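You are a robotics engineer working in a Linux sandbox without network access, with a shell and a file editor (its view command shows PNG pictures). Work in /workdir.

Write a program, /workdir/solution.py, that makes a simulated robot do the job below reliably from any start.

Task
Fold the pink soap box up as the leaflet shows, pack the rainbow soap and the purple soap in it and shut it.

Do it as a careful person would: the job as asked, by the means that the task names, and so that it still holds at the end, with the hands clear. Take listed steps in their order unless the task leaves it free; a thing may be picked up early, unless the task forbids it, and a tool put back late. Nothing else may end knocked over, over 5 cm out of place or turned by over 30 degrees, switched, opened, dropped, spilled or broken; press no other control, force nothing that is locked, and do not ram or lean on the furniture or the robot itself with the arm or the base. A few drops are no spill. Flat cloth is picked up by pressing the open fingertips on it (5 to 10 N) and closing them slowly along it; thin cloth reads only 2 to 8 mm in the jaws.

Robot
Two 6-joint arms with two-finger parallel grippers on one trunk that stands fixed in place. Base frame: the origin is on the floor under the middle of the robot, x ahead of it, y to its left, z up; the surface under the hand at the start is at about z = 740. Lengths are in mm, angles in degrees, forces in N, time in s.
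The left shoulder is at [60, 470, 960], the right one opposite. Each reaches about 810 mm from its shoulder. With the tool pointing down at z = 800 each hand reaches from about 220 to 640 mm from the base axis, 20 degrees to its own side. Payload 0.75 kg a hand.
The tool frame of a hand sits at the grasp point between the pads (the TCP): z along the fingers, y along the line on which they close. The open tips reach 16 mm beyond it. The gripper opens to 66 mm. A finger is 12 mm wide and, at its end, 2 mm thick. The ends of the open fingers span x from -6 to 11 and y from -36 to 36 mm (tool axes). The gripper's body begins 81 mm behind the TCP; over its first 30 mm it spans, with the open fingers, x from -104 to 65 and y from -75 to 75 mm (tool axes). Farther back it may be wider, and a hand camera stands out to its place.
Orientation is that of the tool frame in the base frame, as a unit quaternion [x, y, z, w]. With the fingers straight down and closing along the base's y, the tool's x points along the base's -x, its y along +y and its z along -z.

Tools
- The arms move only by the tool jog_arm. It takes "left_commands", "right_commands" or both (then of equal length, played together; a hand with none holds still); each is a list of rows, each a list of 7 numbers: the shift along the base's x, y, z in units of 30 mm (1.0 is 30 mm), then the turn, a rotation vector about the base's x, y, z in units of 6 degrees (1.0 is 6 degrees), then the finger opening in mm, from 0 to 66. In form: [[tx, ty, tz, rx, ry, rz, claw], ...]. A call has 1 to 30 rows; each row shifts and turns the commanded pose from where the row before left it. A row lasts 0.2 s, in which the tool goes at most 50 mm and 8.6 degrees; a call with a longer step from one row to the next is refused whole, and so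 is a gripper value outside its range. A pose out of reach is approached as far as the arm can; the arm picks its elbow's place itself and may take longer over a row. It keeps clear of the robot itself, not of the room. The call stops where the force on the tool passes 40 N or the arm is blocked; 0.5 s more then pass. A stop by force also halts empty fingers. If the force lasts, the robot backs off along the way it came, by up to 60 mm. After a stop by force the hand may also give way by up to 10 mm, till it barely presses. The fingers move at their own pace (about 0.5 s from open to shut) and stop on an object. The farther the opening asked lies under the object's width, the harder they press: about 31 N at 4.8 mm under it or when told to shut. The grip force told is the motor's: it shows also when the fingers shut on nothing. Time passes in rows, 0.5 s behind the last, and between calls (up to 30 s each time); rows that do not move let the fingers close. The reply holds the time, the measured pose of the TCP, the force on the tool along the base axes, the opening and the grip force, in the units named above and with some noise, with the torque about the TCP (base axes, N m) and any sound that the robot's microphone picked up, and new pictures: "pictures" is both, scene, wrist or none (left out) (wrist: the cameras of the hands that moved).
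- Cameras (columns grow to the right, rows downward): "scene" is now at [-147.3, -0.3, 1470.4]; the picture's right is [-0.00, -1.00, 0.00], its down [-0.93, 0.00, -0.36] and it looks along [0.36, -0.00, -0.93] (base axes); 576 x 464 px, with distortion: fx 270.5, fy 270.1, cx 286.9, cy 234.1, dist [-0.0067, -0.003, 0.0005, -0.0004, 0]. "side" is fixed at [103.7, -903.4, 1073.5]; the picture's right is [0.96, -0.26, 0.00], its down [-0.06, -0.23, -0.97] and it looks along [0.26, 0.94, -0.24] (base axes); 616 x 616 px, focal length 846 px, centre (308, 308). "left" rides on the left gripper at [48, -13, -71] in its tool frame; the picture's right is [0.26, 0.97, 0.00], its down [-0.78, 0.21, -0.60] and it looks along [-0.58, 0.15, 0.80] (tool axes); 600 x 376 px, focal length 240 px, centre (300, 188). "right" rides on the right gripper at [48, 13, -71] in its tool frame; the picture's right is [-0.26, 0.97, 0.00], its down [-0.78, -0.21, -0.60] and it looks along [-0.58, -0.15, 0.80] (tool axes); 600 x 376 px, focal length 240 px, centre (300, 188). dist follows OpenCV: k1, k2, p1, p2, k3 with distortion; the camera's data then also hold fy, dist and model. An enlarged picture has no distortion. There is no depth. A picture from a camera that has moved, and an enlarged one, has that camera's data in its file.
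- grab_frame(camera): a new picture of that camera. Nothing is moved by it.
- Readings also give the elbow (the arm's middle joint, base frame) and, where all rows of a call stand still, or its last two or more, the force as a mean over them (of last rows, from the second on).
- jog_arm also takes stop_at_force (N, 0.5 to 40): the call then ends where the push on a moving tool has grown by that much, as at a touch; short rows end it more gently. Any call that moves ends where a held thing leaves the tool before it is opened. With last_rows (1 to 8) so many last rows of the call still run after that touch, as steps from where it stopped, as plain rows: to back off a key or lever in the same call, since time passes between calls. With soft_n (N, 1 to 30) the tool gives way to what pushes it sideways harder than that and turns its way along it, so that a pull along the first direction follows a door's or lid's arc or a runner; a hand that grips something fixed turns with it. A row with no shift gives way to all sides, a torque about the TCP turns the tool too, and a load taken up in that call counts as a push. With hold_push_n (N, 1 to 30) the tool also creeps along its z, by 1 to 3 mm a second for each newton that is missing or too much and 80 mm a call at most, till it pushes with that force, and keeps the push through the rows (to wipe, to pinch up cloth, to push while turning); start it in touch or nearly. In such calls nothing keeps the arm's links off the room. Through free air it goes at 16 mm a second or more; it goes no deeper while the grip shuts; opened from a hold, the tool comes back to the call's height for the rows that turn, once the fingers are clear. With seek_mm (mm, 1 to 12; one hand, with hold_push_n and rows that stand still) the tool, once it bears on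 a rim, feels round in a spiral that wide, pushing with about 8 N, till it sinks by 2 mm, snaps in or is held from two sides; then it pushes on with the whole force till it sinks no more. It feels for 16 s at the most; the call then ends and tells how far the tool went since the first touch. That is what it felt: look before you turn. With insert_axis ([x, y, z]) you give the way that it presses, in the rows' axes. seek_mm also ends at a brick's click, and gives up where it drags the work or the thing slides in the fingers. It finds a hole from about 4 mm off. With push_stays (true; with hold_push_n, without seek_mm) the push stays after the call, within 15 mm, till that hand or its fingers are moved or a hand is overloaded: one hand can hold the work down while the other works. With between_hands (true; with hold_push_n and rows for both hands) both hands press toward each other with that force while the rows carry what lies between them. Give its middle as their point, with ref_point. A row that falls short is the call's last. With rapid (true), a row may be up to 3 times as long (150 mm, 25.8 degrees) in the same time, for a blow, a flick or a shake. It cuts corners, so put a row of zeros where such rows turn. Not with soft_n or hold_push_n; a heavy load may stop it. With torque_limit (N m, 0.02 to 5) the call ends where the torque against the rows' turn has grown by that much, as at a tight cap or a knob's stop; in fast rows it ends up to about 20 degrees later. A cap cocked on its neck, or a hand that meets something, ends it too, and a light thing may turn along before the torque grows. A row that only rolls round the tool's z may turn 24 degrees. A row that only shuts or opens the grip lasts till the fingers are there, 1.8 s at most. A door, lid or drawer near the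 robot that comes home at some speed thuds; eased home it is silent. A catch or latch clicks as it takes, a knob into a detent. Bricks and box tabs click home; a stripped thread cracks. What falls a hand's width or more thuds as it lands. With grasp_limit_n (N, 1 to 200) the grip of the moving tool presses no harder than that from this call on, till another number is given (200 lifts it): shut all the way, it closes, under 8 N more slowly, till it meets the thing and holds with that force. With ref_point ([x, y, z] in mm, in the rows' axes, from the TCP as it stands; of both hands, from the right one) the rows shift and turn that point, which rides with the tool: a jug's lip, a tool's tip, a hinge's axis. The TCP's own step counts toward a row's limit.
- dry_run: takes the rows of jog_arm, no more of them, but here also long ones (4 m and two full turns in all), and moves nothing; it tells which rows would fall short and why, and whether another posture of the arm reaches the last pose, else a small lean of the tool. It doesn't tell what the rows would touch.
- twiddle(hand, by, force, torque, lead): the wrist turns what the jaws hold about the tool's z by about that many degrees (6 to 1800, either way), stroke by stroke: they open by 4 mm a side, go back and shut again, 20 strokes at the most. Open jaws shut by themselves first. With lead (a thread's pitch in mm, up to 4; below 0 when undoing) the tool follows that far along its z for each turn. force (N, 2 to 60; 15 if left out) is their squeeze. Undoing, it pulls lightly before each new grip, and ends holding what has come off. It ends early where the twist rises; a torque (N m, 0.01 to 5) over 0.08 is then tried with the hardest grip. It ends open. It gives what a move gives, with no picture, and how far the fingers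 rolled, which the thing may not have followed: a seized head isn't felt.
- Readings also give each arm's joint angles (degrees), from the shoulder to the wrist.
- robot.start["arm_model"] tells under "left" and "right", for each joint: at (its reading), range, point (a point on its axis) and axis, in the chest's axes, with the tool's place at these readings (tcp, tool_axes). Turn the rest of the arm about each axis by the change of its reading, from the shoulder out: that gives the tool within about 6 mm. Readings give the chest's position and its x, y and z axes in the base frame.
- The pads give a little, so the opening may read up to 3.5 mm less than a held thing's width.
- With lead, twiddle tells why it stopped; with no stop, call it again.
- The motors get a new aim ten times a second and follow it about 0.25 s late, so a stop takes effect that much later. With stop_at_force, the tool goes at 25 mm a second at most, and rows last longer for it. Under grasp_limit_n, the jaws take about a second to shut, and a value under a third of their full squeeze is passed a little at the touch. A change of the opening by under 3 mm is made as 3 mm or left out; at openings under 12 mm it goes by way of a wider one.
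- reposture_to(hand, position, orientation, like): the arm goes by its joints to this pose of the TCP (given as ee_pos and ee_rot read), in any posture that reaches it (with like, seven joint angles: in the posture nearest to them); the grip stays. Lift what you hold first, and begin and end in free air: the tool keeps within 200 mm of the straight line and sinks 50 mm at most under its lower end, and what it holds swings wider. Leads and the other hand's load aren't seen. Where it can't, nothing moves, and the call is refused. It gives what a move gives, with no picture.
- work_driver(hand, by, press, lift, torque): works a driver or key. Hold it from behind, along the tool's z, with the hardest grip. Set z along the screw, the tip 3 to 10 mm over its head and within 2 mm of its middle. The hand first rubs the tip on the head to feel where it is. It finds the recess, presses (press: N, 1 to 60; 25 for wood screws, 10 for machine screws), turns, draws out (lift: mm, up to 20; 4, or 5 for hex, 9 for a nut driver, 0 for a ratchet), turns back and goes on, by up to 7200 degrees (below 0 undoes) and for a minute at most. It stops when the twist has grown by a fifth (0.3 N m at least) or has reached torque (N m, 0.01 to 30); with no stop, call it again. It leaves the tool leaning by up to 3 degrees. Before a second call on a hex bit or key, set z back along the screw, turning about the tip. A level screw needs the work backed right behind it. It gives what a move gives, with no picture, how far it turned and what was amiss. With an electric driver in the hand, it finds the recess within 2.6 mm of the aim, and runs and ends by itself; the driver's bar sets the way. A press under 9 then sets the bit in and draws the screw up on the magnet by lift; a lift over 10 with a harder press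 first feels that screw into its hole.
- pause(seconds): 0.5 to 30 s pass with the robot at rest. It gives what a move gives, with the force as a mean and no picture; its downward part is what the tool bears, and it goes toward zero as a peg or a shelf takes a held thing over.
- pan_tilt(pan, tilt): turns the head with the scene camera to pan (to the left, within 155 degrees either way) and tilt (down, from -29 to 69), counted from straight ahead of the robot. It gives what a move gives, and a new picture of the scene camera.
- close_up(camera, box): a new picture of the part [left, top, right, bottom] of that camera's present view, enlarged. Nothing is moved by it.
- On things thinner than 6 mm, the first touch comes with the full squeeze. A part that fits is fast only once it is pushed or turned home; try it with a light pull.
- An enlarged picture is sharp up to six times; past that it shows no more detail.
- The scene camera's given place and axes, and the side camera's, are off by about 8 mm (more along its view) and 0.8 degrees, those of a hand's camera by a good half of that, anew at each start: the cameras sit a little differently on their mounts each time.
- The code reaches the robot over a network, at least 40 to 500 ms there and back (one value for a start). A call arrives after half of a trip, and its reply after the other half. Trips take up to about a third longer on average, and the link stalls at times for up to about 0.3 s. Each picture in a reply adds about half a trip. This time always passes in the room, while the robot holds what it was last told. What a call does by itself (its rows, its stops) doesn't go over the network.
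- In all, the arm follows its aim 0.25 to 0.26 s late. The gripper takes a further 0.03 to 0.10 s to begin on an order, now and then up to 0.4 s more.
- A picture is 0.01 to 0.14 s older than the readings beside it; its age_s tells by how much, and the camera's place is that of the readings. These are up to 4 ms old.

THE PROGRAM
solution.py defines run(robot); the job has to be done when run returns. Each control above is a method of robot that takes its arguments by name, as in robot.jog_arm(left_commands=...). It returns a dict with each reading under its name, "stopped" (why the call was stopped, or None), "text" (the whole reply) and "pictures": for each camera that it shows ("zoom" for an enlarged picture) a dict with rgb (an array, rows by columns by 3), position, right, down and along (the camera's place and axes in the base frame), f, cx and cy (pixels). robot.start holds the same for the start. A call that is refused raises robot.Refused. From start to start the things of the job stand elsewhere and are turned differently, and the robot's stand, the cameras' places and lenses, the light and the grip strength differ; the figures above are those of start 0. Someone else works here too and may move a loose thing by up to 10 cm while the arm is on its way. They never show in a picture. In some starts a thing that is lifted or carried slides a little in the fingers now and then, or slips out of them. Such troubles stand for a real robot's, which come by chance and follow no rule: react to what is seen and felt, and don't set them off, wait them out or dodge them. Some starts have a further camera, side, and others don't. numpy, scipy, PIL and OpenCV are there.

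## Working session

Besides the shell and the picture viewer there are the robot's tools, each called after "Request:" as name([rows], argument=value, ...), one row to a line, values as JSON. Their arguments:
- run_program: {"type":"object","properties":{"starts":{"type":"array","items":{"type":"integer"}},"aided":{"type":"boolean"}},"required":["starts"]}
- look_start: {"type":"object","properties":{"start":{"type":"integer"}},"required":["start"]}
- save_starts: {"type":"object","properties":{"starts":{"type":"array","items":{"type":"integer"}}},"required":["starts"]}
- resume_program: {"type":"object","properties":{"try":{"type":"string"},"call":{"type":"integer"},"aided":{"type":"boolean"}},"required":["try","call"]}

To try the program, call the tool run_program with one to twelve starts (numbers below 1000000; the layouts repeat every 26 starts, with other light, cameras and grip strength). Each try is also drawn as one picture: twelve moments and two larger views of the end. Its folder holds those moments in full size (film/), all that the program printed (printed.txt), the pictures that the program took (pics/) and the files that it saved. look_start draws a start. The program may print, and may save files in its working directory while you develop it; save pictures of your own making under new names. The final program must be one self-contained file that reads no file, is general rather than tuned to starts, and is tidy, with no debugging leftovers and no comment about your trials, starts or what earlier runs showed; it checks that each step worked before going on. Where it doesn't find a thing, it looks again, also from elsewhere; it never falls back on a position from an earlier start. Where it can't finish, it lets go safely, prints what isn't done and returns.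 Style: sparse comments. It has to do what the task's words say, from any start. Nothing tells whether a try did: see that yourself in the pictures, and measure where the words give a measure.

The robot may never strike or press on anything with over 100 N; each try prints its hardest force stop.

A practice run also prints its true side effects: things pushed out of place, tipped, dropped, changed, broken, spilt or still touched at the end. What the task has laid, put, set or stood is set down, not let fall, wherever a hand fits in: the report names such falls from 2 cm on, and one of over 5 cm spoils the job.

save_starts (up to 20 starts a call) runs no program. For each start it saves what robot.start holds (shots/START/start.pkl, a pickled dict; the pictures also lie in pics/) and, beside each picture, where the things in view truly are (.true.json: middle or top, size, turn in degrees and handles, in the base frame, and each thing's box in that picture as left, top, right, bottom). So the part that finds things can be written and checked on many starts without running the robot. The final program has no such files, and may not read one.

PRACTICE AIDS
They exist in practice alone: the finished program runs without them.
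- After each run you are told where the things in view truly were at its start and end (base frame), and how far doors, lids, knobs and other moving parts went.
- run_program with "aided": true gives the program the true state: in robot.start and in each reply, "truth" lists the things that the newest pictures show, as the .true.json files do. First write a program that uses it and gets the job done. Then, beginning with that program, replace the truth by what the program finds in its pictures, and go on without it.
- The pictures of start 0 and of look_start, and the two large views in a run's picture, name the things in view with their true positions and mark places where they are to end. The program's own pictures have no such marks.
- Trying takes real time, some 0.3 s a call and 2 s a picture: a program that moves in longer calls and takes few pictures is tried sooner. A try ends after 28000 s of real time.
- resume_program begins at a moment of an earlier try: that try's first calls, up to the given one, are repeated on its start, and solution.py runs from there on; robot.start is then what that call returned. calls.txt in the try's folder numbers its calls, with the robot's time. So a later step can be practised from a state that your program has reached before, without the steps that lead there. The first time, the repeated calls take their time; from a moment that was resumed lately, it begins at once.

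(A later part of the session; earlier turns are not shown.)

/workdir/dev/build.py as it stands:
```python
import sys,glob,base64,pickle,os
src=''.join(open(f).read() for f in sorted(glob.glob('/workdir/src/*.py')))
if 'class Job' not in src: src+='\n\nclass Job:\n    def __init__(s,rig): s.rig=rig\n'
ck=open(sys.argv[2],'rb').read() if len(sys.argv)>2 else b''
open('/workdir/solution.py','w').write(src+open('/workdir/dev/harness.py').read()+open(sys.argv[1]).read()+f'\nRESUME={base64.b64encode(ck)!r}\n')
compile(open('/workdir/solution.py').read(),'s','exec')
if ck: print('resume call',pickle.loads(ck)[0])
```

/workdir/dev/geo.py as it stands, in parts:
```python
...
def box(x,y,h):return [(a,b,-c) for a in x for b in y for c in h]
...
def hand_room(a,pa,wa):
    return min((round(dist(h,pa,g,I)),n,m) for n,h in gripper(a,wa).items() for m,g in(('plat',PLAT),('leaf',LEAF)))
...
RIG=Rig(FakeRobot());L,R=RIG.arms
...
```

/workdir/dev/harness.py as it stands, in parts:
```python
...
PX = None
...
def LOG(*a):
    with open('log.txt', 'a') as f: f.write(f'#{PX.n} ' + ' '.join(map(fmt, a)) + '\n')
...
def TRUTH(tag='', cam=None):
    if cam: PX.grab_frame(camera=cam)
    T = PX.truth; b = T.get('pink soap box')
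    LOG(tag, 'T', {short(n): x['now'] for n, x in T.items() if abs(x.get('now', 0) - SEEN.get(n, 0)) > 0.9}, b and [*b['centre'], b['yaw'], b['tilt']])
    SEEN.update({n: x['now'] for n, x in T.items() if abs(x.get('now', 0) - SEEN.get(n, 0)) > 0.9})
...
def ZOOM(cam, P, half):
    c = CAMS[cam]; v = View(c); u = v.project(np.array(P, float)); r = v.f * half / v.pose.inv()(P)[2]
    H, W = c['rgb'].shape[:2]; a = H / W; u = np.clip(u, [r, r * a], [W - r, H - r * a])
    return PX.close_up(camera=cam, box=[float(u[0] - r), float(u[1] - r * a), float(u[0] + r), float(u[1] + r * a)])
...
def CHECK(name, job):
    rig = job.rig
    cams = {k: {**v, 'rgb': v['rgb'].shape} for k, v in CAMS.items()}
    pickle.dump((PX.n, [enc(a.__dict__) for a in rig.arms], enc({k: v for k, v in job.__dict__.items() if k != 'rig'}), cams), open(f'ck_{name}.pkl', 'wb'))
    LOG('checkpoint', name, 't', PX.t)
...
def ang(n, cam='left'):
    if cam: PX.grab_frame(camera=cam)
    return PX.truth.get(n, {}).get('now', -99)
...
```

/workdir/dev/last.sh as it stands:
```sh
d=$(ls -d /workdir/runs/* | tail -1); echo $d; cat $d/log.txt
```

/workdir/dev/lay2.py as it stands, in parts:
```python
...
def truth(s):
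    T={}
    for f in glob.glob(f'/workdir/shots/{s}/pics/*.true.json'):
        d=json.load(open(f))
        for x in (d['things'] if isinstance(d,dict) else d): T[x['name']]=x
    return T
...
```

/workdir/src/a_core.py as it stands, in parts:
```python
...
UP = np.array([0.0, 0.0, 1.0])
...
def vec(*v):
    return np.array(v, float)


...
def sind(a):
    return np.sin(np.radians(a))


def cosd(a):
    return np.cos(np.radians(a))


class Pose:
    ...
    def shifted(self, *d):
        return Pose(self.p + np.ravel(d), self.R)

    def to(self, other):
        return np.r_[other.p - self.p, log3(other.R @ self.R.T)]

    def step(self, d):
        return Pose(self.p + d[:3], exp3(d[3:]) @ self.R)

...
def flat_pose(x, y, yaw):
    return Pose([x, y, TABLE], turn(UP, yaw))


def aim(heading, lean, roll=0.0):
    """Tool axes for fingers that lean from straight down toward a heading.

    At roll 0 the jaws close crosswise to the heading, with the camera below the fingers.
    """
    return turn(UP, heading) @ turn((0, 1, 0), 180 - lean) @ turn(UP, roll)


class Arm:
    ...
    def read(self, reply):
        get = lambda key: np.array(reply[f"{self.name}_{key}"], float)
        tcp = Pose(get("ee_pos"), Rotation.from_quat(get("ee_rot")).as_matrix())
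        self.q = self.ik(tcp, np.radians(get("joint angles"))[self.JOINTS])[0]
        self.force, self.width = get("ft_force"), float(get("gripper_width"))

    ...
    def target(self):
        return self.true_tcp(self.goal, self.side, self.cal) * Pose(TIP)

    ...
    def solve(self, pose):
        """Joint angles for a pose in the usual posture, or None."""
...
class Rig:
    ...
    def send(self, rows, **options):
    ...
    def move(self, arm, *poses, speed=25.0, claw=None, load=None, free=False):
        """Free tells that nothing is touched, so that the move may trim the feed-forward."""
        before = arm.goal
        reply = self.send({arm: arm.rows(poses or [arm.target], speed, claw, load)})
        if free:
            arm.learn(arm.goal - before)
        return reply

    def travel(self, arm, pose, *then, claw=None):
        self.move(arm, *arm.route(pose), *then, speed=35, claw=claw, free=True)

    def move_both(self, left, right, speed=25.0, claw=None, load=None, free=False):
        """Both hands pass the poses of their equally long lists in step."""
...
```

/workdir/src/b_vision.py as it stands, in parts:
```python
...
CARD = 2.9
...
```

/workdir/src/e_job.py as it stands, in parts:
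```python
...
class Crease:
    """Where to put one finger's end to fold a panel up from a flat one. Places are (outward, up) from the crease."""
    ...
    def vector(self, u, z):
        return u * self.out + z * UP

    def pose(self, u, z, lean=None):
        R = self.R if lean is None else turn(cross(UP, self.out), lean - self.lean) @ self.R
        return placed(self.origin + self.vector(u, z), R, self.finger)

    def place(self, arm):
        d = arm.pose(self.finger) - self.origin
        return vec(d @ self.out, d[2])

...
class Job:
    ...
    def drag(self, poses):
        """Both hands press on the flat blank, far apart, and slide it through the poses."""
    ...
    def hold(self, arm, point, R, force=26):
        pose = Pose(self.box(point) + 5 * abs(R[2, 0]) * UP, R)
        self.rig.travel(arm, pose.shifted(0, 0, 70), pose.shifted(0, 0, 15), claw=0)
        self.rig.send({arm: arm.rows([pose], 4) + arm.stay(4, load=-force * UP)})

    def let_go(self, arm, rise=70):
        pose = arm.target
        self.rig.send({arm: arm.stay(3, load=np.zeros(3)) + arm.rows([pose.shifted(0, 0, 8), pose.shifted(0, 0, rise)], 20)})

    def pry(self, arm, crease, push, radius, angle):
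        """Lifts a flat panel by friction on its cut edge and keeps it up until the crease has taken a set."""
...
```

```bash
cd /workdir && sh dev/last.sh | cut -c1-200 | tail -60; ls runs/054_start9/pics | tail -8
```

```text
#305 held T {LLW:37.3} [284.0 60.0 755.0 -84.0 11]
#308 over [-17.7   7.2] [-17.5 8.6] [-6.8  5.7  4. ]
#309 over T {LLW:159.7} [284.0 60.0 755.0 -84.0 11]
#311 held T {LLW:161.6} [284.0 60.0 755.0 -84.0 11]
#313 rest T {LLW:93.7} [283.0 60.0 755.0 -84.0 11]
#317  T {} [282.0 60.0 741.0 -84.0 0]
#323  T {} [432.0 63.0 741.0 51.0 0]
#328  T {} [431.0 64.0 754.0 50.0 10]
#338 held T {RLW:53.9} [431.0 64.0 754.0 51.0 10]
#341 over [-18.2   6.7] [-17.5 8.6] [0.8 1.5 5.9]
#342 over T {RLW:161.8} [430.0 64.0 754.0 51.0 10]
#344 held T {RLW:165.4} [430.0 64.0 754.0 51.0 10]
#346 rest T {RLW:95.8} [430.0 64.0 754.0 51.0 10]
#350  T {} [431.0 63.0 741.0 51.0 0]
#355  T {} [322.0 38.0 741.0 0.0 0]
#356 checkpoint wings t 616.2
#358  T {} [322.0 38.0 741.0 0.0 0]
#376  T {} [356.0 55.0 741.0 -24.0 0]
#379 checkpoint ready t 680.5
#382 in T {} [356.0 55.0 741.0 -24.0 0]
#389 up T {LID:60.0 BW:69.3 RBE:87.0} [355.0 55.0 741.0 -23.0 0]
#392 stop T {LID:57.3 BW:74.5 LBE:87.7} [358.0 60.0 741.0 -24.0 0]
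#393 [90 45 37 30 30] [-0.4 -4.3 -0.3] [-5.9  1.9  2.9]
#394  T {LID:66.4 BW:78.3 RBE:88.1} [358.0 61.0 741.0 -24.0 0]
#395 [90 55 38 28 64] [-1.2 -4.1 -0. ] [ 1.6 -0.8  6.6]
#396  T {LID:72.8 BW:79.4} [359.0 62.0 741.0 -24.0 0]
#397 [90 62 39 34 64] [ 3.1 -2.  11.1] [-5.1  3.9 19.3]
#398  T {LID:57.9 BW:90.8 RBE:90.3 LBE:90.3} [362.0 60.0 741.0 -24.0 0]
#399 [90 68 39 32 62] [ 4.8  0.  13.2] [-14.3   9.2  22.9]
#400  T {LID:64.4 RBE:94.8 LBE:94.8} [364.0 58.0 741.0 -24.0 0]
#400 checkpoint straddle t 713.5
#403 -58 [ 0.4 -0.4  0.9] [-1.  -9.1  0.9] [ 6.6 -1.3 13.3]
#404  T {LID:63.2 RBE:96.0 LBE:96.0} [365.0 57.0 741.0 -24.0 0]
#405 -52 [1.4 3.5 4.6] [-1.  -9.4  1.9] [ 7.2 -2.  13.5]
#406  T {LID:58.7 LF:76.8 RBE:96.9 LBE:96.9} [365.0 56.0 741.0 -24.0 0]
#407 -46 [0.7 7.  2.3] [ -0.7 -14.   -3.2] [ 6.7 -6.8 14.1]
#408  T {LID:56.3 LF:109.5} [363.0 51.0 741.0 -24.0 0]
#409 -38 [0.7 6.7 4.7] [ -1.1 -26.3   1.4] [ 6.5 -8.7 14. ]
#410  T {LF:130.1 LID:57.4 RBE:89.5 LBE:89.5} [362.0 49.0 741.0 -24.0 0]
#413  T {LF:132.1} [362.0 49.0 741.0 -24.0 0]
#414 [90 74 40 32 63] [ 6.9 -8.8 19.8] [-6.2 16.7 30.2]
#415  T {} [362.0 48.0 741.0 -24.0 0]
#416 STOP stopped in row 4 (left hand): the force on the tool passed its limit at 40 N (the readings are from after the 
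#416 Traceback (most recent call last):
  File "solution.py", line 838, in run
    experiment(job)
    ~~~~~~~~~~^^^^^
  File "solution.py", line 999, in experiment
    raise2(job);tuck(job)
                ~~~~^^^^^
  File "solution.py", line 982, in tuck
    lpush(job,[(90,68,39,32,62),(90,74,40,32,63),(90,80,41,32,64)],F=12,H=10)
    ~~~~~^^^^^^^^^^^^^^^^^^^^^^^^^^^^^^^^^^^^^^^^^^^^^^^^^^^^^^^^^^^^^^^^^^^^
  File "solution.py", line 960, in lpush
    with suppress(Slipped):rig.send({L:rows})
                           ~~~~~~~~^^^^^^^^^^
  File "solution.py", line 311, in send
    raise (Slipped if "left the tool" in reply["stopped"] else Failed)(reply["stopped"])
<run_path>.Failed: stopped in row 4 (left hand): the force on the tool passed its limit at 40 N (the readings are from after the stop); the commanded pose is now the measured one

460_side.json
460_side.png
461_zoom.json
461_zoom.png
463_side.json
463_side.png
465_side.json
465_side.png
```

View /workdir/runs/054_start9/film.png

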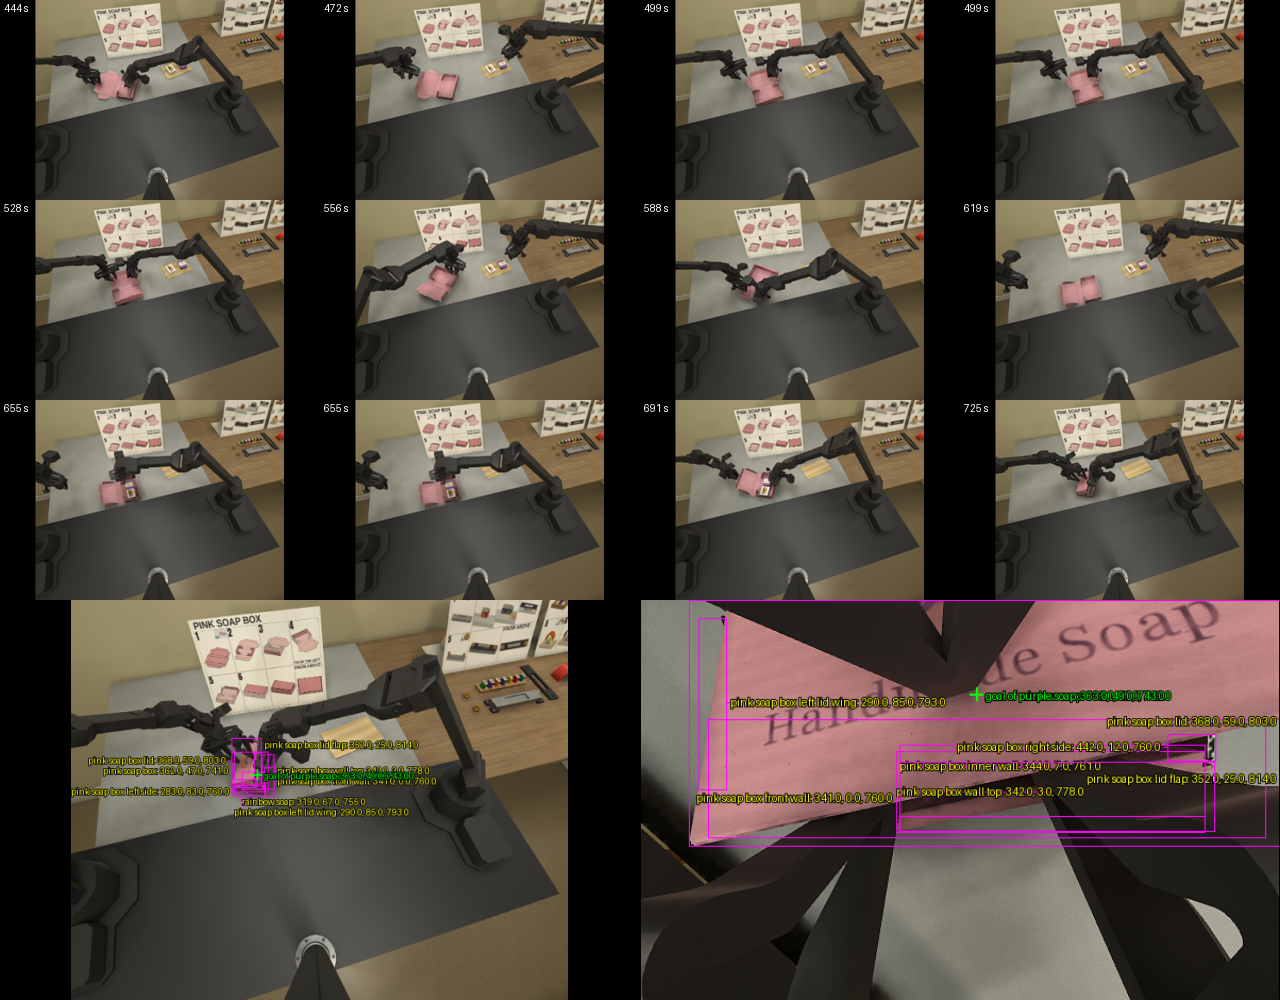

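```bash
cd /workdir && for r in 050 051 052; do echo == $r; grep -v TEXT runs/${r}_start9/log.txt | cut -c1-150 | head -14; done; grep -n "" runs/052_start9/calls.txt | sed -n '405,420p' | cut -c1-120
```

```text
== 050
#436  T {LID:91.8 WT:79.8 LF:99.4 IW:98.9 FW:89.2 BW:90.7 RLW:99.6 LLW:95.4 LS:88.9 LBE:89.9 RS:88.9 RBE:89.9} [339.0 40.0 741.0 -24.0 0]
#436 [-1.8 -8.8 38.7]
#437 6 [ 0.9  0.7 -1.7] [ 1.9 -0.8 10.2] []
#438  T {LID:93.7} [339.0 40.0 741.0 -24.0 0]
#438 93.7 90.7
#439 10 [ 0.9  0.8 -1.8] [ 2.4 -1.1 15.4] []
#440  T {} [338.0 40.0 741.0 -24.0 0]
#440 93.7 90.7
#441 15 [ 0.9  0.8 -1.9] [ 3.6 -4.4 17.9] []
#442  T {} [338.0 40.0 741.0 -23.0 0]
#442 93.8 90.7
#443 22 [ 0.9  0.9 -2.1] [ 4.4 -4.1 25.4] []
#444  T {LF:100.4} [338.0 40.0 741.0 -23.0 0]
#444 93.8 90.7
== 051
#412 3 43.0 72.8
#413 checkpoint unflapped t 705.7
#416 in T {LF:76.3 WT:79.8 IW:98.9 FW:89.2 LID:4.6 RS:87.9 RBE:85.6 RLW:99.6 LLW:95.4 BW:3.2 LBE:85.7 LS:87.9} [345.0 57.0 741.0 -24.0 0]
#417 [14 10 12 40] [1.8 1.  4.4] [ 7.5  4.1 -3.3] []
#418 [30 14 15 40] [-0.5 -2.6  4.2] [ 6.5  1.6 -1. ] []
#419 [50 16 22 40] [-0.8 -1.6  1. ] [-0.4  2.6 -3.7] []
#420 [68 18 28 38] [-1.4 -1.3  1. ] [-0.1  1.3 -3. ] []
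#421 [78 26 30 34] [-2.2 -0.7 -0.4] [-5.1  5.9  2.2] []
#422  T {LID:44.2 LF:79.4 RBE:86.7 BW:66.5 LBE:86.7} [345.0 57.0 741.0 -24.0 0]
#423 [80 42 30 30] [-1.6 -1.1 -0.2] [-5.2  5.6  2.4] []
#424  T {RBE:88.3 BW:79.6 LBE:88.3} [345.0 57.0 741.0 -24.0 0]
#424 checkpoint lidup t 725.7
#427 R off T {LID:41.8 BW:81.5} [345.0 56.0 741.0 -24.0 0]
#428 [80 60 30 25] [-1.5  0.  -0.9] [-5.5  5.1  3.5] []
== 052
#420 in T {LF:80.7 WT:79.8 IW:98.9 FW:89.2 LID:5.5 RS:87.9 RBE:85.6 LLW:95.4 LFE:89.4 RLW:99.6 BW:3.2 LS:87.9} [345.0 57.0 741.0 -24.0 0]
#427 up T {LID:45.2 BW:80.0 RBE:88.3 LBE:88.3} [345.0 57.0 741.0 -24.0 0]
#429 horn 15.4 [-2.8 -4.8  3.3] [ 1.5  1.7 -0. ]
#430  T {LID:40.9 BW:86.2} [347.0 62.0 741.0 -24.0 0]
#430 checkpoint horn t 742.5
#431 [90 55 30 30] [-1.7  1.2 -0.4] [-5.1  7.7  5.6] []
#432  T {LID:56.4 BW:90.7 LBE:90.1 RBE:90.1} [347.0 62.0 741.0 -24.0 0]
#433 [90 66 30 29] [ 4.4  6.2 -2.1] [-2.8 10.5  5.8] []
#434  T {LF:99.5 LID:65.3 LBE:92.5 RBE:92.5} [349.0 60.0 741.0 -24.0 0]
#435 [90 72 30 29] [ 2.4  3.7 -1.2] [-1.7  7.9  3.9] []
#436  T {LF:105.2 LID:71.7} [349.0 60.0 741.0 -23.0 0]
#437 [90 77 30 29] [ 0.9  2.  -1.9] [-4.3  6.6  3.8] []
#438  T {LF:108.6 LID:77.7} [349.0 60.0 741.0 -23.0 0]
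#439 [90 82 30 29] [ 1.   2.4 -1.1] [-3.8  7.5  6.4] []
405:405 692.4 s jog_arm
406:406 693.6 s jog_arm
407:407 698.7 s jog_arm
408:408 701.1 s jog_arm
409:409 702.7 s pause
410:410 702.8 s grab_frame
411:411 704.6 s jog_arm
412:412 704.7 s grab_frame
413:413 705.7 s jog_arm
414:414 706.9 s jog_arm
415:415 709.6 s jog_arm
416:416 714.5 s jog_arm
417:417 716.7 s jog_arm
418:418 721.5 s jog_arm
419:419 723.7 s jog_arm
420:420 723.8 s grab_frame
```

```bash
cd /workdir && cat dev/x5.py dev/x6.py dev/x7.py | cut -c1-220; ls runs/008_start9 runs/014_start9; cat runs/014_start9/log.txt | cut -c1-200 | tail
```

```text
def experiment(job):
    rig=job.rig;L,R=rig.arms
    job.drag([flat_pose(335,60,-88),flat_pose(350,70,-90)]);TRUTH('drag','left');job.relocate(L)
    job.drag([flat_pose(350,70,-90+a) for a in range(10,61,10)]);TRUTH('drag','left');job.relocate(L)
    job.drag([flat_pose(350,70,-30-a) for a in range(10,61,10)]);TRUTH('drag','left');job.relocate(L)
    CHECK('posed',job)
    job.hold(R,(45,0,CARD),aim(90,42),20)
    c=lambda lean,w:Crease(job.box,'left side',0,lean,-90,w)
    rig.move(L,c(10,66).pose(45,60),claw=66,free=True);job.relocate(L);TRUTH('held')
    job.pry(L,c(10,30),11,arc(36.2,55,11));TRUTH('rest','left')
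    for a in(100,115,125):
        job.overfold(L,c(20,30),20 if a==100 else 60,a,4);TRUTH('rest','left')
    rig.move(L,L.target.shifted(0,0,50));job.relocate(L);PX.grab_frame(camera='side')
    CHECK('side',job)
def pry2(job,arm,holder,c,push,top,N,down=28):
    rig=job.rig;low=2*sind(c.lean);Ln=c.length
    rig.move(arm,c.pose(Ln+5,10),speed=10,claw=c.opening,free=True)
    rig.move(arm,c.pose(Ln+3,low),speed=3,load=-5*UP)
    rows=arm.rows(arm.trace([c.pose(Ln,low)],2),None,c.vector(-5,-5))+arm.rows(arm.trace([c.pose(Ln,low)]*2,2),None,c.vector(-push,-5))
    rig.send({arm:rows,holder:holder.rows(holder.trace([holder.target]*len(rows),2),None,c.vector(0.5*push,-down))})
    LOG('in',c.place(arm),arm.force,holder.force)
    rows=[]
    for u,z,f in arc(Ln,top,push,3):rows+=arm.rows(arm.trace([c.pose(u,low+z)],10),None,c.vector(*f))
    rig.send({arm:rows});a=ang(N,arm.name);LOG('up',(u,z),c.place(arm),arm.force,a)
    rows=arm.rows(arm.trace([c.pose(u,z)]*2+[c.pose(Ln+8,z)],6),None,np.zeros(3))
    rig.send({arm:rows,holder:holder.rows(holder.trace([holder.target]*2,2),None,-down*UP)});TRUTH('rest',arm.name)
    return ang(N,None)
def experiment(job):
    rig=job.rig;L,R=rig.arms
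    job.hold(R,(15,135,CARD),aim(85,42),28)
    N='left lid wing'
    C=lambda lean,w:Crease(job.box,N,3,lean,-90,w)
    rig.move(L,C(10,66).pose(45,60),claw=66,free=True);job.relocate(L);TRUTH('held')
    for top in(30,30,60):
        a=pry2(job,L,R,C(10,50),18,top,N)
    assert a>12
    job.overfold(L,C(20,20),15,90,3);TRUTH('rest','left')
    c=C(20,20)
    at=lambda a,r=20:c.pose(r*cosd(a)+1.5*sind(a),1.5+r*sind(a)-1.5*cosd(a))
    for top,wait in((90,20),(130,0),(130,0),(150,0),(172,0),(172,20)):
        rig.move(L,*[at(a) for a in np.linspace(70,top,6)],speed=8,load=c.vector(-3*sind(top),3*cosd(top)))
        TRUTH(f'over {top}','left');LOG(c.place(L),L.force);assert ang(N,None)>60
        if wait:PX.pause(seconds=wait);TRUTH('held','left')
        rig.move(L,*[at(a) for a in np.linspace(top,80,5)],c.pose(25,16),speed=10,load=np.zeros(3));TRUTH('rest','left')
        if wait:PX.pause(seconds=15);TRUTH('later','left')
def experiment(job):
    rig=job.rig;L,R=rig.arms
    job.drag([flat_pose(356,66,-88),flat_pose(356,66,-97)]);job.relocate(L)
    for arm,s,lean in((L,-1,42),(R,1,35)):
        h=job.other(arm);job.hold(h,(-s*18,0,CARD),aim(-90*h.sign,lean))
        C=lambda:Crease(job.box,f'{arm.name} side',0,12,90*s,40)
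        rig.move(arm,C().pose(50,60),claw=66,free=True,speed=35);job.relocate(arm);TRUTH('held')
        job.pry(arm,C(),17,35);TRUTH('rest',arm.name)
        job.overfold(arm,C(),137,4,7);TRUTH('rest',arm.name)
        assert ang(f'{arm.name} side',None)>60
        CHECK(arm.name+'side',job)
        for t in(-1,1):
            job.fold_ear(arm,s,t);TRUTH('rest',arm.name)
        rig.move(arm,arm.target.shifted(0,40*arm.sign,40));job.let_go(h)
        rig.move(h,h.target.shifted(0,120*h.sign,20))
        CHECK(arm.name+'ears',job)
    PX.grab_frame(camera='side')
runs/008_start9:
calls.txt
ck_cal.pkl
film
film.png
log.txt
pics
printed.txt
solution.py

runs/014_start9:
calls.txt
ck_posed.pkl
ck_side.pkl
film
film.png
log.txt
pics
printed.txt
solution.py
#69 over T {LS:101.4} [358.0 67.0 741.0 -79.0 0]
#71 rest T {LS:50.2} [358.0 67.0 741.0 -79.0 0]
#73 over 115 [-9.2 21.5] [-7.9 21.7] geo 118.4 [-5.5  8.5  1.1]
#74 over T {LS:113.1} [358.0 67.0 741.0 -79.0 0]
#76 rest T {LS:57.6} [358.0 67.0 741.0 -79.0 0]
#78 over 125 [-14.7 22.5] [-12.4 21.7] geo 128.2 [-5.2  7.8  1.5]
#79 over T {LS:124.2} [358.0 67.0 741.0 -79.0 0]
#81 rest T {LS:63.9} [358.0 67.0 741.0 -79.0 0]
#83 box left [361.1  64.5 740. ] -80.0 85
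#84 checkpoint side t 128.7
```

```bash
cd /workdir && cat > dev/pre.py <<'E'
def truthbox(job,cam):
    TRUTH('',cam);b=PX.truth['pink soap box'];job.box=flat_pose(b['centre'][0]+2.5,b['centre'][1]-(2 if cam=='left' else 4),b['yaw'])
def lidtip(a,r=62,length=120.5,lean=38):
    e,n=vec(cosd(a),sind(a)),vec(sind(a),-cosd(a));f=vec(sind(lean-24),cosd(lean-24))
    E=vec(0,1.45)+length*e+1.45*n
    if f@n<0:
        p=E-min((E[1]-4)/f[1],(length-r)*min(1,.25+a/90))*f
    else:p=vec(0,1.45)+r*e+1.45*n
    return p,n
def sweep(job,arm,c,angles,F=4,r=lambda a:62):
    rows=[]
    for a in angles:
        p,n=lidtip(a,r(a));rows+=arm.rows([c.pose(*(p+(2,0)))],8,load=c.vector(*(-F*n)))
    job.rig.send({arm:rows});LOG('sweep',a,c.place(arm),p,job.box.R.T@arm.force)
def precrease(job):
    rig=job.rig;L,R=rig.arms;Rh=aim(job.box.yaw+90,32,180)
    C=lambda lean,w:Crease(job.box,'lid',0,lean,-90,w,120.5)
    rig.travel(L,C(12,40).pose(135,60),claw=40);job.hold(R,(0,63,CARD),Rh);truthbox(job,'left')
    job.pry(L,C(12,40),9,120.5,36);TRUTH('pried','left')
    assert ang('lid',None)>8
    c=C(38,0);rig.move(L,c.pose(140,15),claw=0);rig.move(L,c.pose(128,4),speed=6)
    sweep(job,L,c,np.arange(12,91,6));TRUTH('up','side');PX.pause(seconds=2)
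    sweep(job,L,c,[80,70,60,50,44],0);TRUTH('rest','side')
    job.let_go(R,25);rig.move(R,R.target.shifted(job.box.R@vec(0,-60,0)));job.hold(R,(0,-37,CARD),Rh);CHECK('stage1',job)
    stage2(job)
def stage2(job):
    rig=job.rig;L,R=rig.arms;c=Crease(job.box,'lid',0,38,-90,0,120.5)
    r=lambda a:np.interp(a,(70,120),(62,50))
    for A in(np.arange(50,91,8),np.arange(96,121,8),np.arange(128,153,8),[160,166,171]):
        sweep(job,L,c,A,6,r);TRUTH('over','side')
    PX.pause(seconds=5);TRUTH('held','side');ZOOM('side',job.box((0,50,30)),150)
    sweep(job,L,c,np.arange(160,80,-10),0,r);TRUTH('rest','side');CHECK('stood',job)
def flatten(job,seconds=5):
    rig=job.rig;L,R=rig.arms;c=Crease(job.box,'lid',0,0,0,0,120.5);c=Crease(job.box,'lid',0,0,-90,0,120.5)
    rig.move(L,L.target.shifted(job.box.R@vec(0,25,60)),c.pose(20,150,10),c.pose(-42,145),c.pose(-42,103),free=True)
    P=[c.pose(-20,103),c.pose(10,100)]+[c.pose(88*cosd(a)-3*sind(a),4+88*sind(a)) for a in(70,55,40,25,12,0)]
    rig.move(L,*P,speed=10);rig.move(L,load=-8*UP);TRUTH('flat','side');PX.pause(seconds=seconds)
    rig.move(L,c.pose(88,70),load=np.zeros(3),speed=10);TRUTH('rest','side');CHECK('flattened',job)
E
cat dev/pre.py > dev/x22.py; cat >> dev/x22.py <<'E'
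def experiment(job):
    rig=job.rig;L,R=rig.arms
    truthbox(job,'left');y=job.box.yaw
    job.drag([flat_pose(350,60,a) for a in np.linspace(y,-20,7)[1:]]);truthbox(job,'left');rig.move(R,R.target.shifted(0,-100,40));CHECK('B',job)
    precrease(job);flatten(job)
    c=Crease(job.box,'lid',0,38,-90,0,120.5);Rh=aim(job.box.yaw+90,32,180)
    rig.move(L,c.pose(150,70),c.pose(140,15));job.let_go(R,25);job.hold(R,(0,58,CARD),Rh);rig.move(L,c.pose(128,4),speed=6)
    for k,wait in enumerate((1,5,20)):
        sweep(job,L,c,np.arange(12 if k==0 else 60,93,8));TRUTH('up','side');PX.pause(seconds=wait);TRUTH('held','side')
        sweep(job,L,c,[80,70,60,55],0);TRUTH(f'rest {wait}','side')
E
python3 dev/build.py dev/x22.py runs/014_start9/ck_posed.pkl
```

```text
resume call 54
```

Request:
resume_program(try="014_start9", call=54, aided=true)

```text
start 9: the program ran to its end; ended at 97 s after 8 calls; force stops 0; side effects: none; picture: runs/055_start9/film.png
truly, at the start (base frame, mm): pink soap box middle [322.0, 53.0, 741.0], turned -87.0 degrees; rainbow soap middle [406.0, -261.0, 758.0], turned -165.0 degrees; pink soap box inside top [323.0, 53.0, 743.0], turned -87.0 degrees; purple soap middle [424.0, -355.0, 758.0], turned -172.0 degrees; soap board middle [415.0, -308.0, 743.0], turned -169.0 degrees; pink soap box right front ear middle [256.0, -54.0, 741.0], turned to 0.0 degrees (shut 90.0, open 0.0); pink soap box front wall middle [252.0, 50.0, 741.0], turned to -0.0 degrees (shut 90.0, open 0.0); pink soap box right side middle [326.0, -52.0, 741.0], turned to 0.0 degrees (shut 90.0, open 0.0); pink soap box wall top middle [231.0, 49.0, 741.0], turned to -0.0 degrees (shut 90.0, open 0.0); pink soap box inner wall middle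 [210.0, 48.0, 741.0], turned to -0.0 degrees (shut 90.0, open 0.0); pink soap box right back ear middle [395.0, -48.0, 741.0], turned to 0.0 degrees (shut 90.0, open 0.0); pink soap box back wall middle [391.0, 56.0, 741.0], turned to -0.0 degrees (shut 90.0, open 0.0); pink soap box left front ear middle [247.0, 154.0, 741.0], turned to 0.0 degrees (shut 90.0, open 0.0); pink soap box left side middle [317.0, 158.0, 741.0], turned to 0.0 degrees (shut 90.0, open 0.0); pink soap box right lid wing middle [462.0, -36.0, 741.0], turned to 0.0 degrees (shut 90.0, open 0.0); pink soap box lid middle [456.0, 59.0, 741.0], turned to -0.0 degrees (shut 90.0, open 0.0)
truly, at the end (base frame, mm): pink soap box middle [415.0, 74.0, 742.0], turned -67.0 degrees; rainbow soap middle [406.0, -261.0, 758.0], turned -165.0 degrees; pink soap box inside top [417.0, 75.0, 743.0], turned -67.0 degrees; purple soap middle [424.0, -355.0, 758.0], turned -172.0 degrees; pink soap box left front ear middle [310.0, 142.0, 742.0], turned to 0.2 degrees (shut 90.0, open 0.0); pink soap box left side middle [374.0, 170.0, 742.0], turned to 0.0 degrees (shut 90.0, open 0.0); pink soap box right front ear middle [392.0, -50.0, 742.0], turned to 0.1 degrees (shut 90.0, open 0.0); pink soap box left back ear middle [437.0, 197.0, 742.0], turned to 0.0 degrees (shut 90.0, open 0.0); pink soap box right side middle [457.0, -22.0, 742.0], turned to 0.1 degrees (shut 90.0, open 0.0); pink soap box front wall middle [351.0, 46.0, 741.0], turned to 0.0 degrees (shut 90.0, open 0.0); pink soap box wall top middle [332.0, 38.0, 742.0], turned to 0.0 degrees (shut 90.0, open 0.0); pink soap box inner wall middle [312.0, 30.0, 742.0], turned to 0.0 degrees (shut 90.0, open 0.0); pink soap box right back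 ear middle [520.0, 5.0, 742.0], turned to 0.3 degrees (shut 90.0, open 0.0); pink soap box left lid wing middle [503.0, 215.0, 742.0], turned to -0.0 degrees (shut 90.0, open 0.0); soap board middle [415.0, -308.0, 743.0], turned -169.0 degrees; pink soap box back wall middle [479.0, 101.0, 742.0], turned to -0.0 degrees (shut 90.0, open 0.0)
truly, parts that move: pink soap box right front ear turns from 90 (shut) to 0 (open) degrees: 0 at the start, 0 to 0.1 on the way, 0.1 at the end; pink soap box front wall turns from 90 (shut) to 0 (open) degrees: -0 at the start, -0 to 0.3 on the way, 0 at the end; pink soap box right side turns from 90 (shut) to 0 (open) degrees: 0 at the start, -0.1 to 0.1 on the way, 0.1 at the end; pink soap box wall top turns from 90 (shut) to 0 (open) degrees: -0 at the start, -0 to -0 on the way, 0 at the end; pink soap box inner wall turns from 90 (shut) to 0 (open) degrees: -0 at the start, -0 to -0 on the way, 0 at the end; pink soap box right back ear turns from 90 (shut) to 0 (open) degrees: 0 at the start, 0 to 0.3 on the way, 0.3 at the end; pink soap box back wall turns from 90 (shut) to 0 (open) degrees: -0 at the start, -0.1 to 0.1 on the way, -0 at the end; pink soap box left front ear turns from 90 (shut) to 0 (open) degrees: 0 at the start, 0 to 0.2 on the way, 0.2 at the end
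EXC
```

```bash
cd /workdir && sh dev/last.sh | cut -c1-170 | tail -60
```

```text
/workdir/runs/055_start9
#55  T {} [357.0 68.0 742.0 -79.0 0]
#61  T {} [415.0 74.0 742.0 -67.0 0]
#62 checkpoint B t 96.9
#62 Traceback (most recent call last):
  File "solution.py", line 838, in run
    experiment(job)
    ~~~~~~~~~~^^^^^
  File "solution.py", line 890, in experiment
    precrease(job);flatten(job)
    ~~~~~~~~~^^^^^
  File "solution.py", line 865, in precrease
    rig.travel(L,C(12,40).pose(135,60),claw=40);job.hold(R,(0,63,CARD),Rh);truthbox(job,'left')
    ~~~~~~~~~~^^^^^^^^^^^^^^^^^^^^^^^^^^^^^^^^^
  File "solution.py", line 323, in travel
    self.move(arm, *arm.route(pose), *then, speed=35, claw=claw, free=True)
                    ~~~~~~~~~^^^^^^
  File "solution.py", line 256, in route
    raise Failed(f"the {self.name} hand can't reach {pose.p.round()}")
<run_path>.Failed: the left hand can't reach [604. 151. 804.]
```

View /workdir/runs/055_start9/film.png

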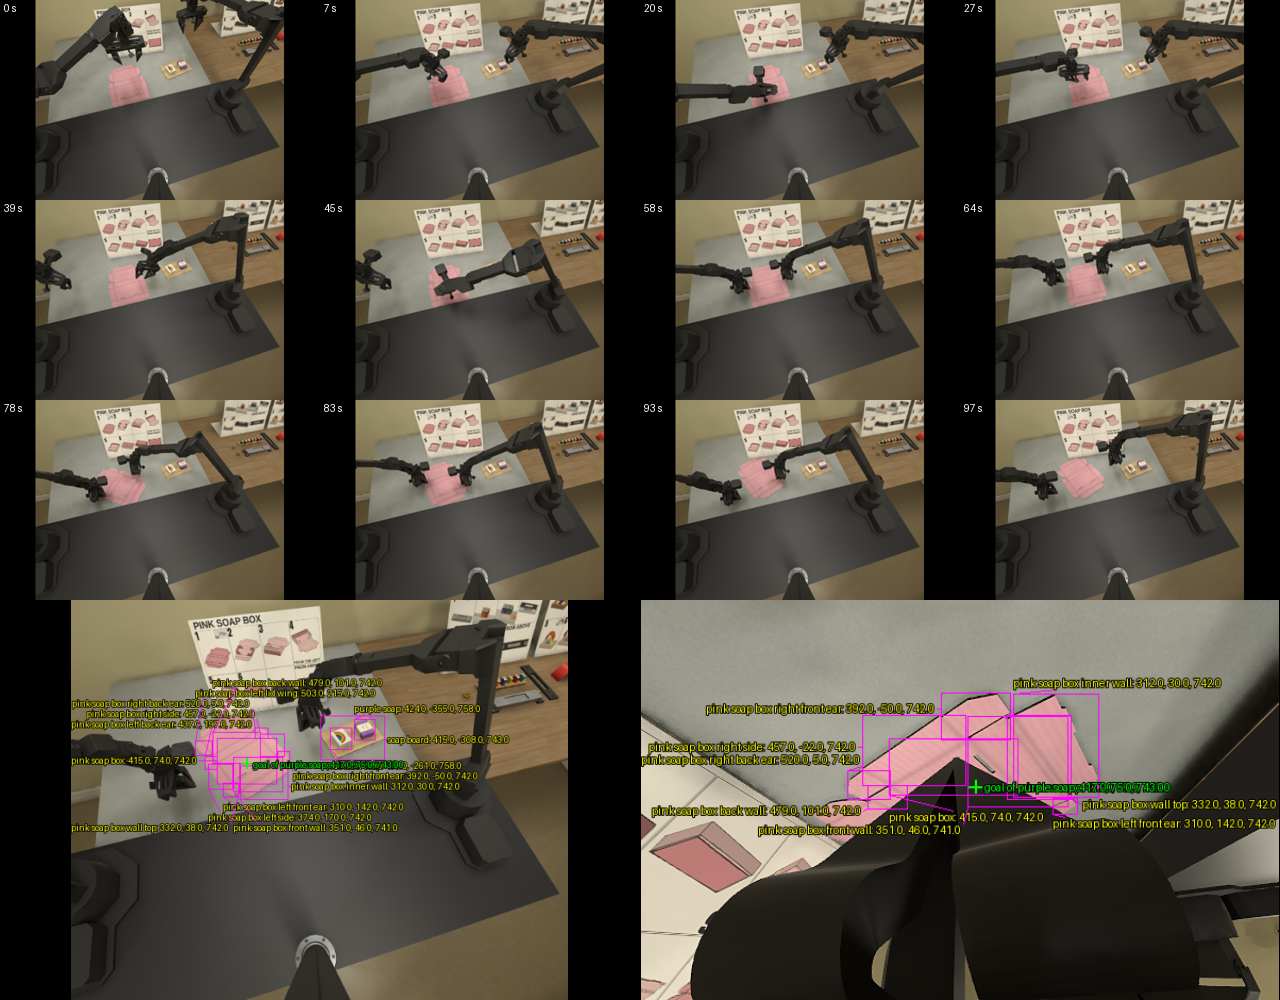

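```bash
cd /workdir && head -12 runs/014_start9/log.txt | cut -c1-170; python3 - <<'E'
import pickle
n,arms,state,cams=pickle.load(open('/workdir/runs/014_start9/ck_posed.pkl','rb'));print(n,state.keys(),arms[0].keys(),arms[0]['claw'],arms[0]['load'])
E
grep -n "def drag" -A18 runs/014_start9/solution.py
```

```text
#39 drag T {} [339.0 68.0 742.0 -88.0 0]
#40 box left [340.6  65.  740. ] -89.1 146
#46 drag T {} [354.0 80.0 742.0 -39.0 0]
#47 box left [356.5  77.4 740. ] -39.5 138
#53 drag T {} [357.0 68.0 742.0 -79.0 0]
#54 box left [358.9  64.8 740. ] -79.5 117
#54 checkpoint posed t 84.9
#59 box left [359.4  65.6 740. ] -79.7 135
#59 held T {} [357.0 68.0 741.0 -79.0 0]
#62 in [34.5 -1.1] [-11.1  18.7   8.1]
#63 up [14.4 28.7] [20.8 29.7] [-3.2  1.7 -3.9]
#64 pry T {LS:9.8} [358.0 67.0 741.0 -79.0 0]
54 dict_keys(['left', 'right', 'angles', 'box']) dict_keys(['name', 'sign', 'zero', 'limits', 'points', 'axes', 'home', 'cal', 'side', 'q', 'force', 'width', 'claw', 'goal', 'load', 'sent', 'trim', 'trim_cov']) 0 [0. 0. 0.]
612:    def drag(self, poses):
613-        """Both hands press on the flat blank, far apart, and slide it through the poses."""
614-        rig, middle = self.rig, poses[len(poses) // 2]
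615-        spots = np.array([(x, y, CARD) for x in range(-110, 111, 5) for y in range(-115, 200, 5)])
616-        spots = spots[inside(spots, OUTLINE) > 12]
617-        offset = middle(spots) - middle((0, 30, 0))
618-        paths = []
619-        for arm in rig.arms:
620-            spot = spots[np.argmax(np.minimum(arm.sign * offset[:, 1], 115) - 2 * np.abs(offset[:, 0]))]
621-            R = aim(-90 * arm.sign, 22)
622-            paths.append([Pose(pose(spot) + (0, 0, 2), R) for pose in [self.box, *poses]])
623-        lifted = lambda index, z: [[path[index].shifted(0, 0, z)] for path in paths]
624-        rig.move_both(*lifted(0, 25), speed=35, claw=0, free=True)
625-        rig.move_both(*lifted(0, 0), speed=6)
626-        rig.move_both(*lifted(0, 0), load=-8 * UP)
627-        rig.move_both(*[path[1:] for path in paths], speed=10)
628-        rig.move_both(*lifted(-1, 60), speed=15, load=np.zeros(3))
629-        self.box = poses[-1]
630-
```

```bash
cd /workdir && cat >> dev/pre.py <<'E'
NOTCH={'A+':(100,97.5,200),'A-':(-100,97.5,-20),'F+':(89,-98,135),'F-':(-89,-98,45)}
def cage(job,pair,goal,gap=1.5):
    rig=job.rig;start=job.box;boxes=[start.step(start.to(goal)*k) for k in np.linspace(0,1,7)]
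    def at(box,out,z):
        P=[]
        for arm,n in zip(rig.arms,pair):
            x,y,h=NOTCH[n];P.append([box*Pose((x-out*cosd(h),y-out*sind(h),z),aim(h,22,-90*arm.sign))])
        return P
    for arm,p in zip(rig.arms,at(start,25,50)):rig.travel(arm,p[0],claw=0)
    rig.move_both(*at(start,16,8),speed=12,free=True);rig.move_both(*at(start,14,0),speed=3,load=-5*UP)
    rig.move_both(*at(start,gap,0),speed=4);TRUTH('caged','left')
    path=[at(b,gap,0) for b in boxes[1:]]
    rig.move_both([p[0][0] for p in path],[p[1][0] for p in path],speed=10);LOG([a.pose.p-a.target.p for a in rig.arms],[a.force for a in rig.arms]);TRUTH('slid','left')
    rig.move_both(*at(goal,10,0),speed=5);rig.move_both(*at(goal,25,70),speed=15,load=np.zeros(3))
    truthbox(job,'left')
E
cat dev/pre.py > dev/x22.py; cat >> dev/x22.py <<'E'
def experiment(job):
    rig=job.rig;L,R=rig.arms
    truthbox(job,'left')
    cage(job,('A-','A+'),flat_pose(345,55,-70));cage(job,('F-','A+'),flat_pose(345,55,-120));cage(job,('A-','A+'),flat_pose(345,55,-70));cage(job,('A-','F+'),flat_pose(345,55,-20))
    rig.move(R,R.target.shifted(0,-60,20));CHECK('B',job)
    precrease(job);flatten(job)
    c=Crease(job.box,'lid',0,38,-90,0,120.5);Rh=aim(job.box.yaw+90,32,180)
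    rig.move(L,c.pose(150,70),c.pose(140,15));job.let_go(R,25);job.hold(R,(0,58,CARD),Rh);rig.move(L,c.pose(128,4),speed=6)
    for k,wait in enumerate((1,5,20)):
        sweep(job,L,c,np.arange(12 if k==0 else 60,93,8));TRUTH('up','side');PX.pause(seconds=wait);TRUTH('held','side')
        sweep(job,L,c,[80,70,60,55],0);TRUTH(f'rest {wait}','side')
E
cat > /tmp/chk.py <<'E'
exec(open('/workdir/dev/geo.py').read())
exec(open('/workdir/dev/pre.py').read())
for pair,Bs in ((('A-','A+'),[(415,74,-67),(345,55,-70),(345,55,-120)]),(('F-','A+'),[(345,55,-70),(345,55,-120)]),(('A-','F+'),[(345,55,-70),(345,55,-20)])):
  for B in Bs:
    P=[]
    for arm,n in zip(RIG.arms,pair):
        x,y,h=NOTCH[n];p=flat_pose(*B)*Pose((x,y,0),aim(h,22,-90*arm.sign));q=arm.solve(p);P.append(p)
        print(pair,B,arm.name,p.p,None if q is None else np.degrees(q).round(),hand_room(arm.name,p,0))
E
python3 /tmp/chk.py
```

```text
('A-', 'A+') (415, 74, -67) left [465.7 204.1 740. ] [25. 39. 97. 32. 38.  3.] (8, 'brk', 'leaf')
('A-', 'A+') (415, 74, -67) right [543.8  20.  740. ] None (-66, 'rail', 'leaf')
('A-', 'A+') (345, 55, -70) left [402.4 182.3 740. ] [ 31.  34. 108.  37.  32.   0.] (59, 'brk', 'leaf')
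('A-', 'A+') (345, 55, -70) right [470.8  -5.6 740. ] None (-15, 'brk', 'leaf')
('A-', 'A+') (345, 55, -120) left [479.4  92.9 740. ] [ 34.  65.  42.  21.  79. -21.] (-16, 'brk', 'leaf')
('A-', 'A+') (345, 55, -120) right [379.4 -80.4 740. ] [45. 38. 99. 28. 27. 32.] (91, 'brk', 'leaf')
('F-', 'A+') (345, 55, -70) left [222.5 105.1 740. ] None (-40, 'rail', 'plat')
('F-', 'A+') (345, 55, -70) right [470.8  -5.6 740. ] None (-15, 'brk', 'leaf')
('F-', 'A+') (345, 55, -120) left [304.6 181.1 740. ] [ 43.  24. 130.  58.  14.   2.] (53, 'cam', 'plat')
('F-', 'A+') (345, 55, -120) right [379.4 -80.4 740. ] [45. 38. 99. 28. 27. 32.] (91, 'brk', 'leaf')
('A-', 'F+') (345, 55, -70) left [402.4 182.3 740. ] [ 31.  34. 108.  37.  32.   0.] (59, 'brk', 'leaf')
('A-', 'F+') (345, 55, -70) right [283.3 -62.2 740. ] [ 60.  32. 112.   8.  14.  78.] (28, 'rail', 'plat')
('A-', 'F+') (345, 55, -20) left [284.4 180.8 740. ] None (9, 'rail', 'plat')
('A-', 'F+') (345, 55, -20) right [395.1 -67.5 740. ] [42. 47. 81. 28. 50. -1.] (41, 'brk', 'leaf')
```

```bash
cd /workdir && python3 - <<'E'
for f in('dev/pre.py','dev/x22.py'):
    s=open(f).read()
    s=s.replace("P.append([box*Pose((x-out*cosd(h),y-out*sind(h),z),aim(h,22,-90*arm.sign))])","P.append([Pose(box((x-out*cosd(h),y-out*sind(h),z)),aim(-80,8,-90) if arm.sign>0 else aim(62,ROLLR[0],ROLLR[1]))])").replace("NOTCH={","ROLLR=[22,90]\nNOTCH={")
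    s=s.replace("cage(job,('A-','A+'),flat_pose(345,55,-70));cage(job,('F-','A+'),flat_pose(345,55,-120));cage(job,('A-','A+'),flat_pose(345,55,-70));cage(job,('A-','F+'),flat_pose(345,55,-20))","cage(job,('A-','F+'),flat_pose(330,55,-95));cage(job,('A-','A+'),flat_pose(330,55,-125));cage(job,('F-','A+'),flat_pose(350,75,-90));cage(job,('A-','F+'),flat_pose(345,55,-22))")
    open(f,'w').write(s)
E
cat > /tmp/chk.py <<'E'
exec(open('/workdir/dev/geo.py').read())
exec(open('/workdir/dev/pre.py').read())
for pair,Bs in ((('A-','F+'),[(415,74,-67),(330,55,-95),(350,75,-90),(345,55,-22)]),(('A-','A+'),[(330,55,-95),(330,55,-125)]),(('F-','A+'),[(330,55,-125),(350,75,-90)])):
  for B in Bs:
    for arm,n in zip(RIG.arms,pair):
        x,y,h=NOTCH[n];p=Pose(flat_pose(*B)((x,y,0)),aim(-80,8,-90) if arm.sign>0 else aim(62,22,90));q=arm.solve(p)
        print(pair,B,arm.name,p.p,None if q is None else np.degrees(q).round(),hand_room(arm.name,p,0))
E
python3 /tmp/chk.py; python3 - <<'E'
import json,glob
for s in range(26):
    t=json.load(open(sorted(glob.glob(f'/workdir/shots/{s}/**/*scene*.true.json',recursive=True))[0]))['things'];T={x['name']:x for x in t}
    g=lambda n:(T[n]['centre'][:2],T[n]['yaw']) if n in T else None
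    print(s,g('pink soap box'),g('soap board'),[ (n,x['centre']) for n,x in T.items() if 'leaf' in n])
E
```

```text
('A-', 'F+') (415, 74, -67) left [465.7 204.1 740. ] [30. 40. 90.  9. 44. 34.] (14, 'brk', 'leaf')
('A-', 'F+') (415, 74, -67) right [359.6 -46.2 740. ] [53. 38. 98.  9. 22. 73.] (79, 'rail', 'plat')
('A-', 'F+') (330, 55, -95) left [435.8 146.1 740. ] [38. 42. 88.  8. 45. 43.] (38, 'brk', 'leaf')
('A-', 'F+') (330, 55, -95) right [224.6 -25.1 740. ] [ 71.  33. 110. -12.  16. 110.] (-21, 'rail', 'plat')
('A-', 'F+') (350, 75, -90) left [447.5 175.  740. ] [35. 40. 90.  8. 44. 39.] (30, 'brk', 'leaf')
('A-', 'F+') (350, 75, -90) right [252. -14. 740.] [ 68.  35. 105.  -7.  18. 102.] (4, 'rail', 'plat')
('A-', 'F+') (345, 55, -22) left [288.8 182.9 740. ] [ 49.  25. 122.  10.  26.  50.] (48, 'cam', 'plat')
('A-', 'F+') (345, 55, -22) right [390.8 -69.2 740. ] [48. 39. 98. 14. 23. 64.] (78, 'brk', 'leaf')
('A-', 'A+') (330, 55, -95) left [435.8 146.1 740. ] [38. 42. 88.  8. 45. 43.] (38, 'brk', 'leaf')
('A-', 'A+') (330, 55, -95) right [418.4 -53.1 740. ] [47. 43. 89. 12. 28. 65.] (62, 'brk', 'leaf')
('A-', 'A+') (330, 55, -125) left [467.2  81.  740. ] [42. 53. 65.  6. 56. 48.] (12, 'brk', 'leaf')
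('A-', 'A+') (330, 55, -125) right [352.5 -82.8 740. ] [ 51.  34. 107.  14.  18.  66.] (74, 'rail', 'plat')
('F-', 'A+') (330, 55, -125) left [300.8 184.1 740. ] [ 47.  26. 121.  10.  27.  49.] (58, 'cam', 'plat')
('F-', 'A+') (330, 55, -125) right [352.5 -82.8 740. ] [ 51.  34. 107.  14.  18.  66.] (74, 'rail', 'plat')
('F-', 'A+') (350, 75, -90) left [252. 164. 740.] [ 56.  24. 124.   8.  25.  58.] (16, 'cam', 'plat')
('F-', 'A+') (350, 75, -90) right [447.5 -25.  740. ] [47. 49. 76. 10. 34. 67.] (48, 'brk', 'leaf')
0 ([259.0, 41.0], -102.0) ([358.0, -307.0], -173.0) []
1 ([337.0, 184.0], 150.0) ([338.0, -165.0], -62.0) []
2 ([366.0, 105.0], -121.0) ([370.0, -218.0], 75.0) []
3 ([391.0, 170.0], -180.0) ([386.0, -156.0], -173.0) []
4 ([392.0, 175.0], -11.0) ([349.0, -198.0], -172.0) []
5 ([378.0, 115.0], 32.0) ([415.0, -189.0], -73.0) []
6 ([327.0, 244.0], 8.0) ([448.0, -35.0], 79.0) []
7 ([327.0, 120.0], 8.0) ([433.0, -157.0], 2.0) []
8 ([351.0, 97.0], -118.0) ([369.0, -241.0], -33.0) []
9 ([322.0, 53.0], -87.0) ([415.0, -308.0], -169.0) []
10 ([328.0, 167.0], -147.0) ([314.0, -280.0], -24.0) []
11 ([341.0, 54.0], -117.0) ([360.0, -186.0], 69.0) []
12 ([365.0, 243.0], 172.0) ([503.0, -156.0], 63.0) []
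13 ([331.0, 227.0], -123.0) ([342.0, -147.0], 32.0) []
14 ([398.0, 52.0], -71.0) ([382.0, -284.0], -59.0) []
15 ([350.0, 93.0], -9.0) None []
16 ([304.0, 155.0], 6.0) None []
17 ([382.0, 97.0], -96.0) ([354.0, -165.0], -134.0) []
18 ([274.0, 105.0], -79.0) ([383.0, -129.0], 15.0) []
19 ([388.0, 100.0], -58.0) None []
20 ([324.0, 251.0], -143.0) ([346.0, -194.0], -149.0) []
21 ([389.0, 66.0], -114.0) ([437.0, -195.0], -12.0) []
22 ([382.0, 127.0], -18.0) ([366.0, -134.0], 112.0) []
23 ([348.0, 167.0], 152.0) ([366.0, -184.0], -94.0) []
24 ([353.0, 101.0], -32.0) None []
25 ([376.0, 97.0], -7.0) ([500.0, -314.0], -1.0) []
```

```bash
cd /workdir && sed -i "s/cage(job,('A-','F+'),flat_pose(330,55,-95));cage(job,('A-','A+'),flat_pose(330,55,-125));cage(job,('F-','A+'),flat_pose(350,75,-90));//" dev/x22.py && python3 dev/build.py dev/x22.py runs/055_start9/ck_B.pkl
```

```text
resume call 62
```

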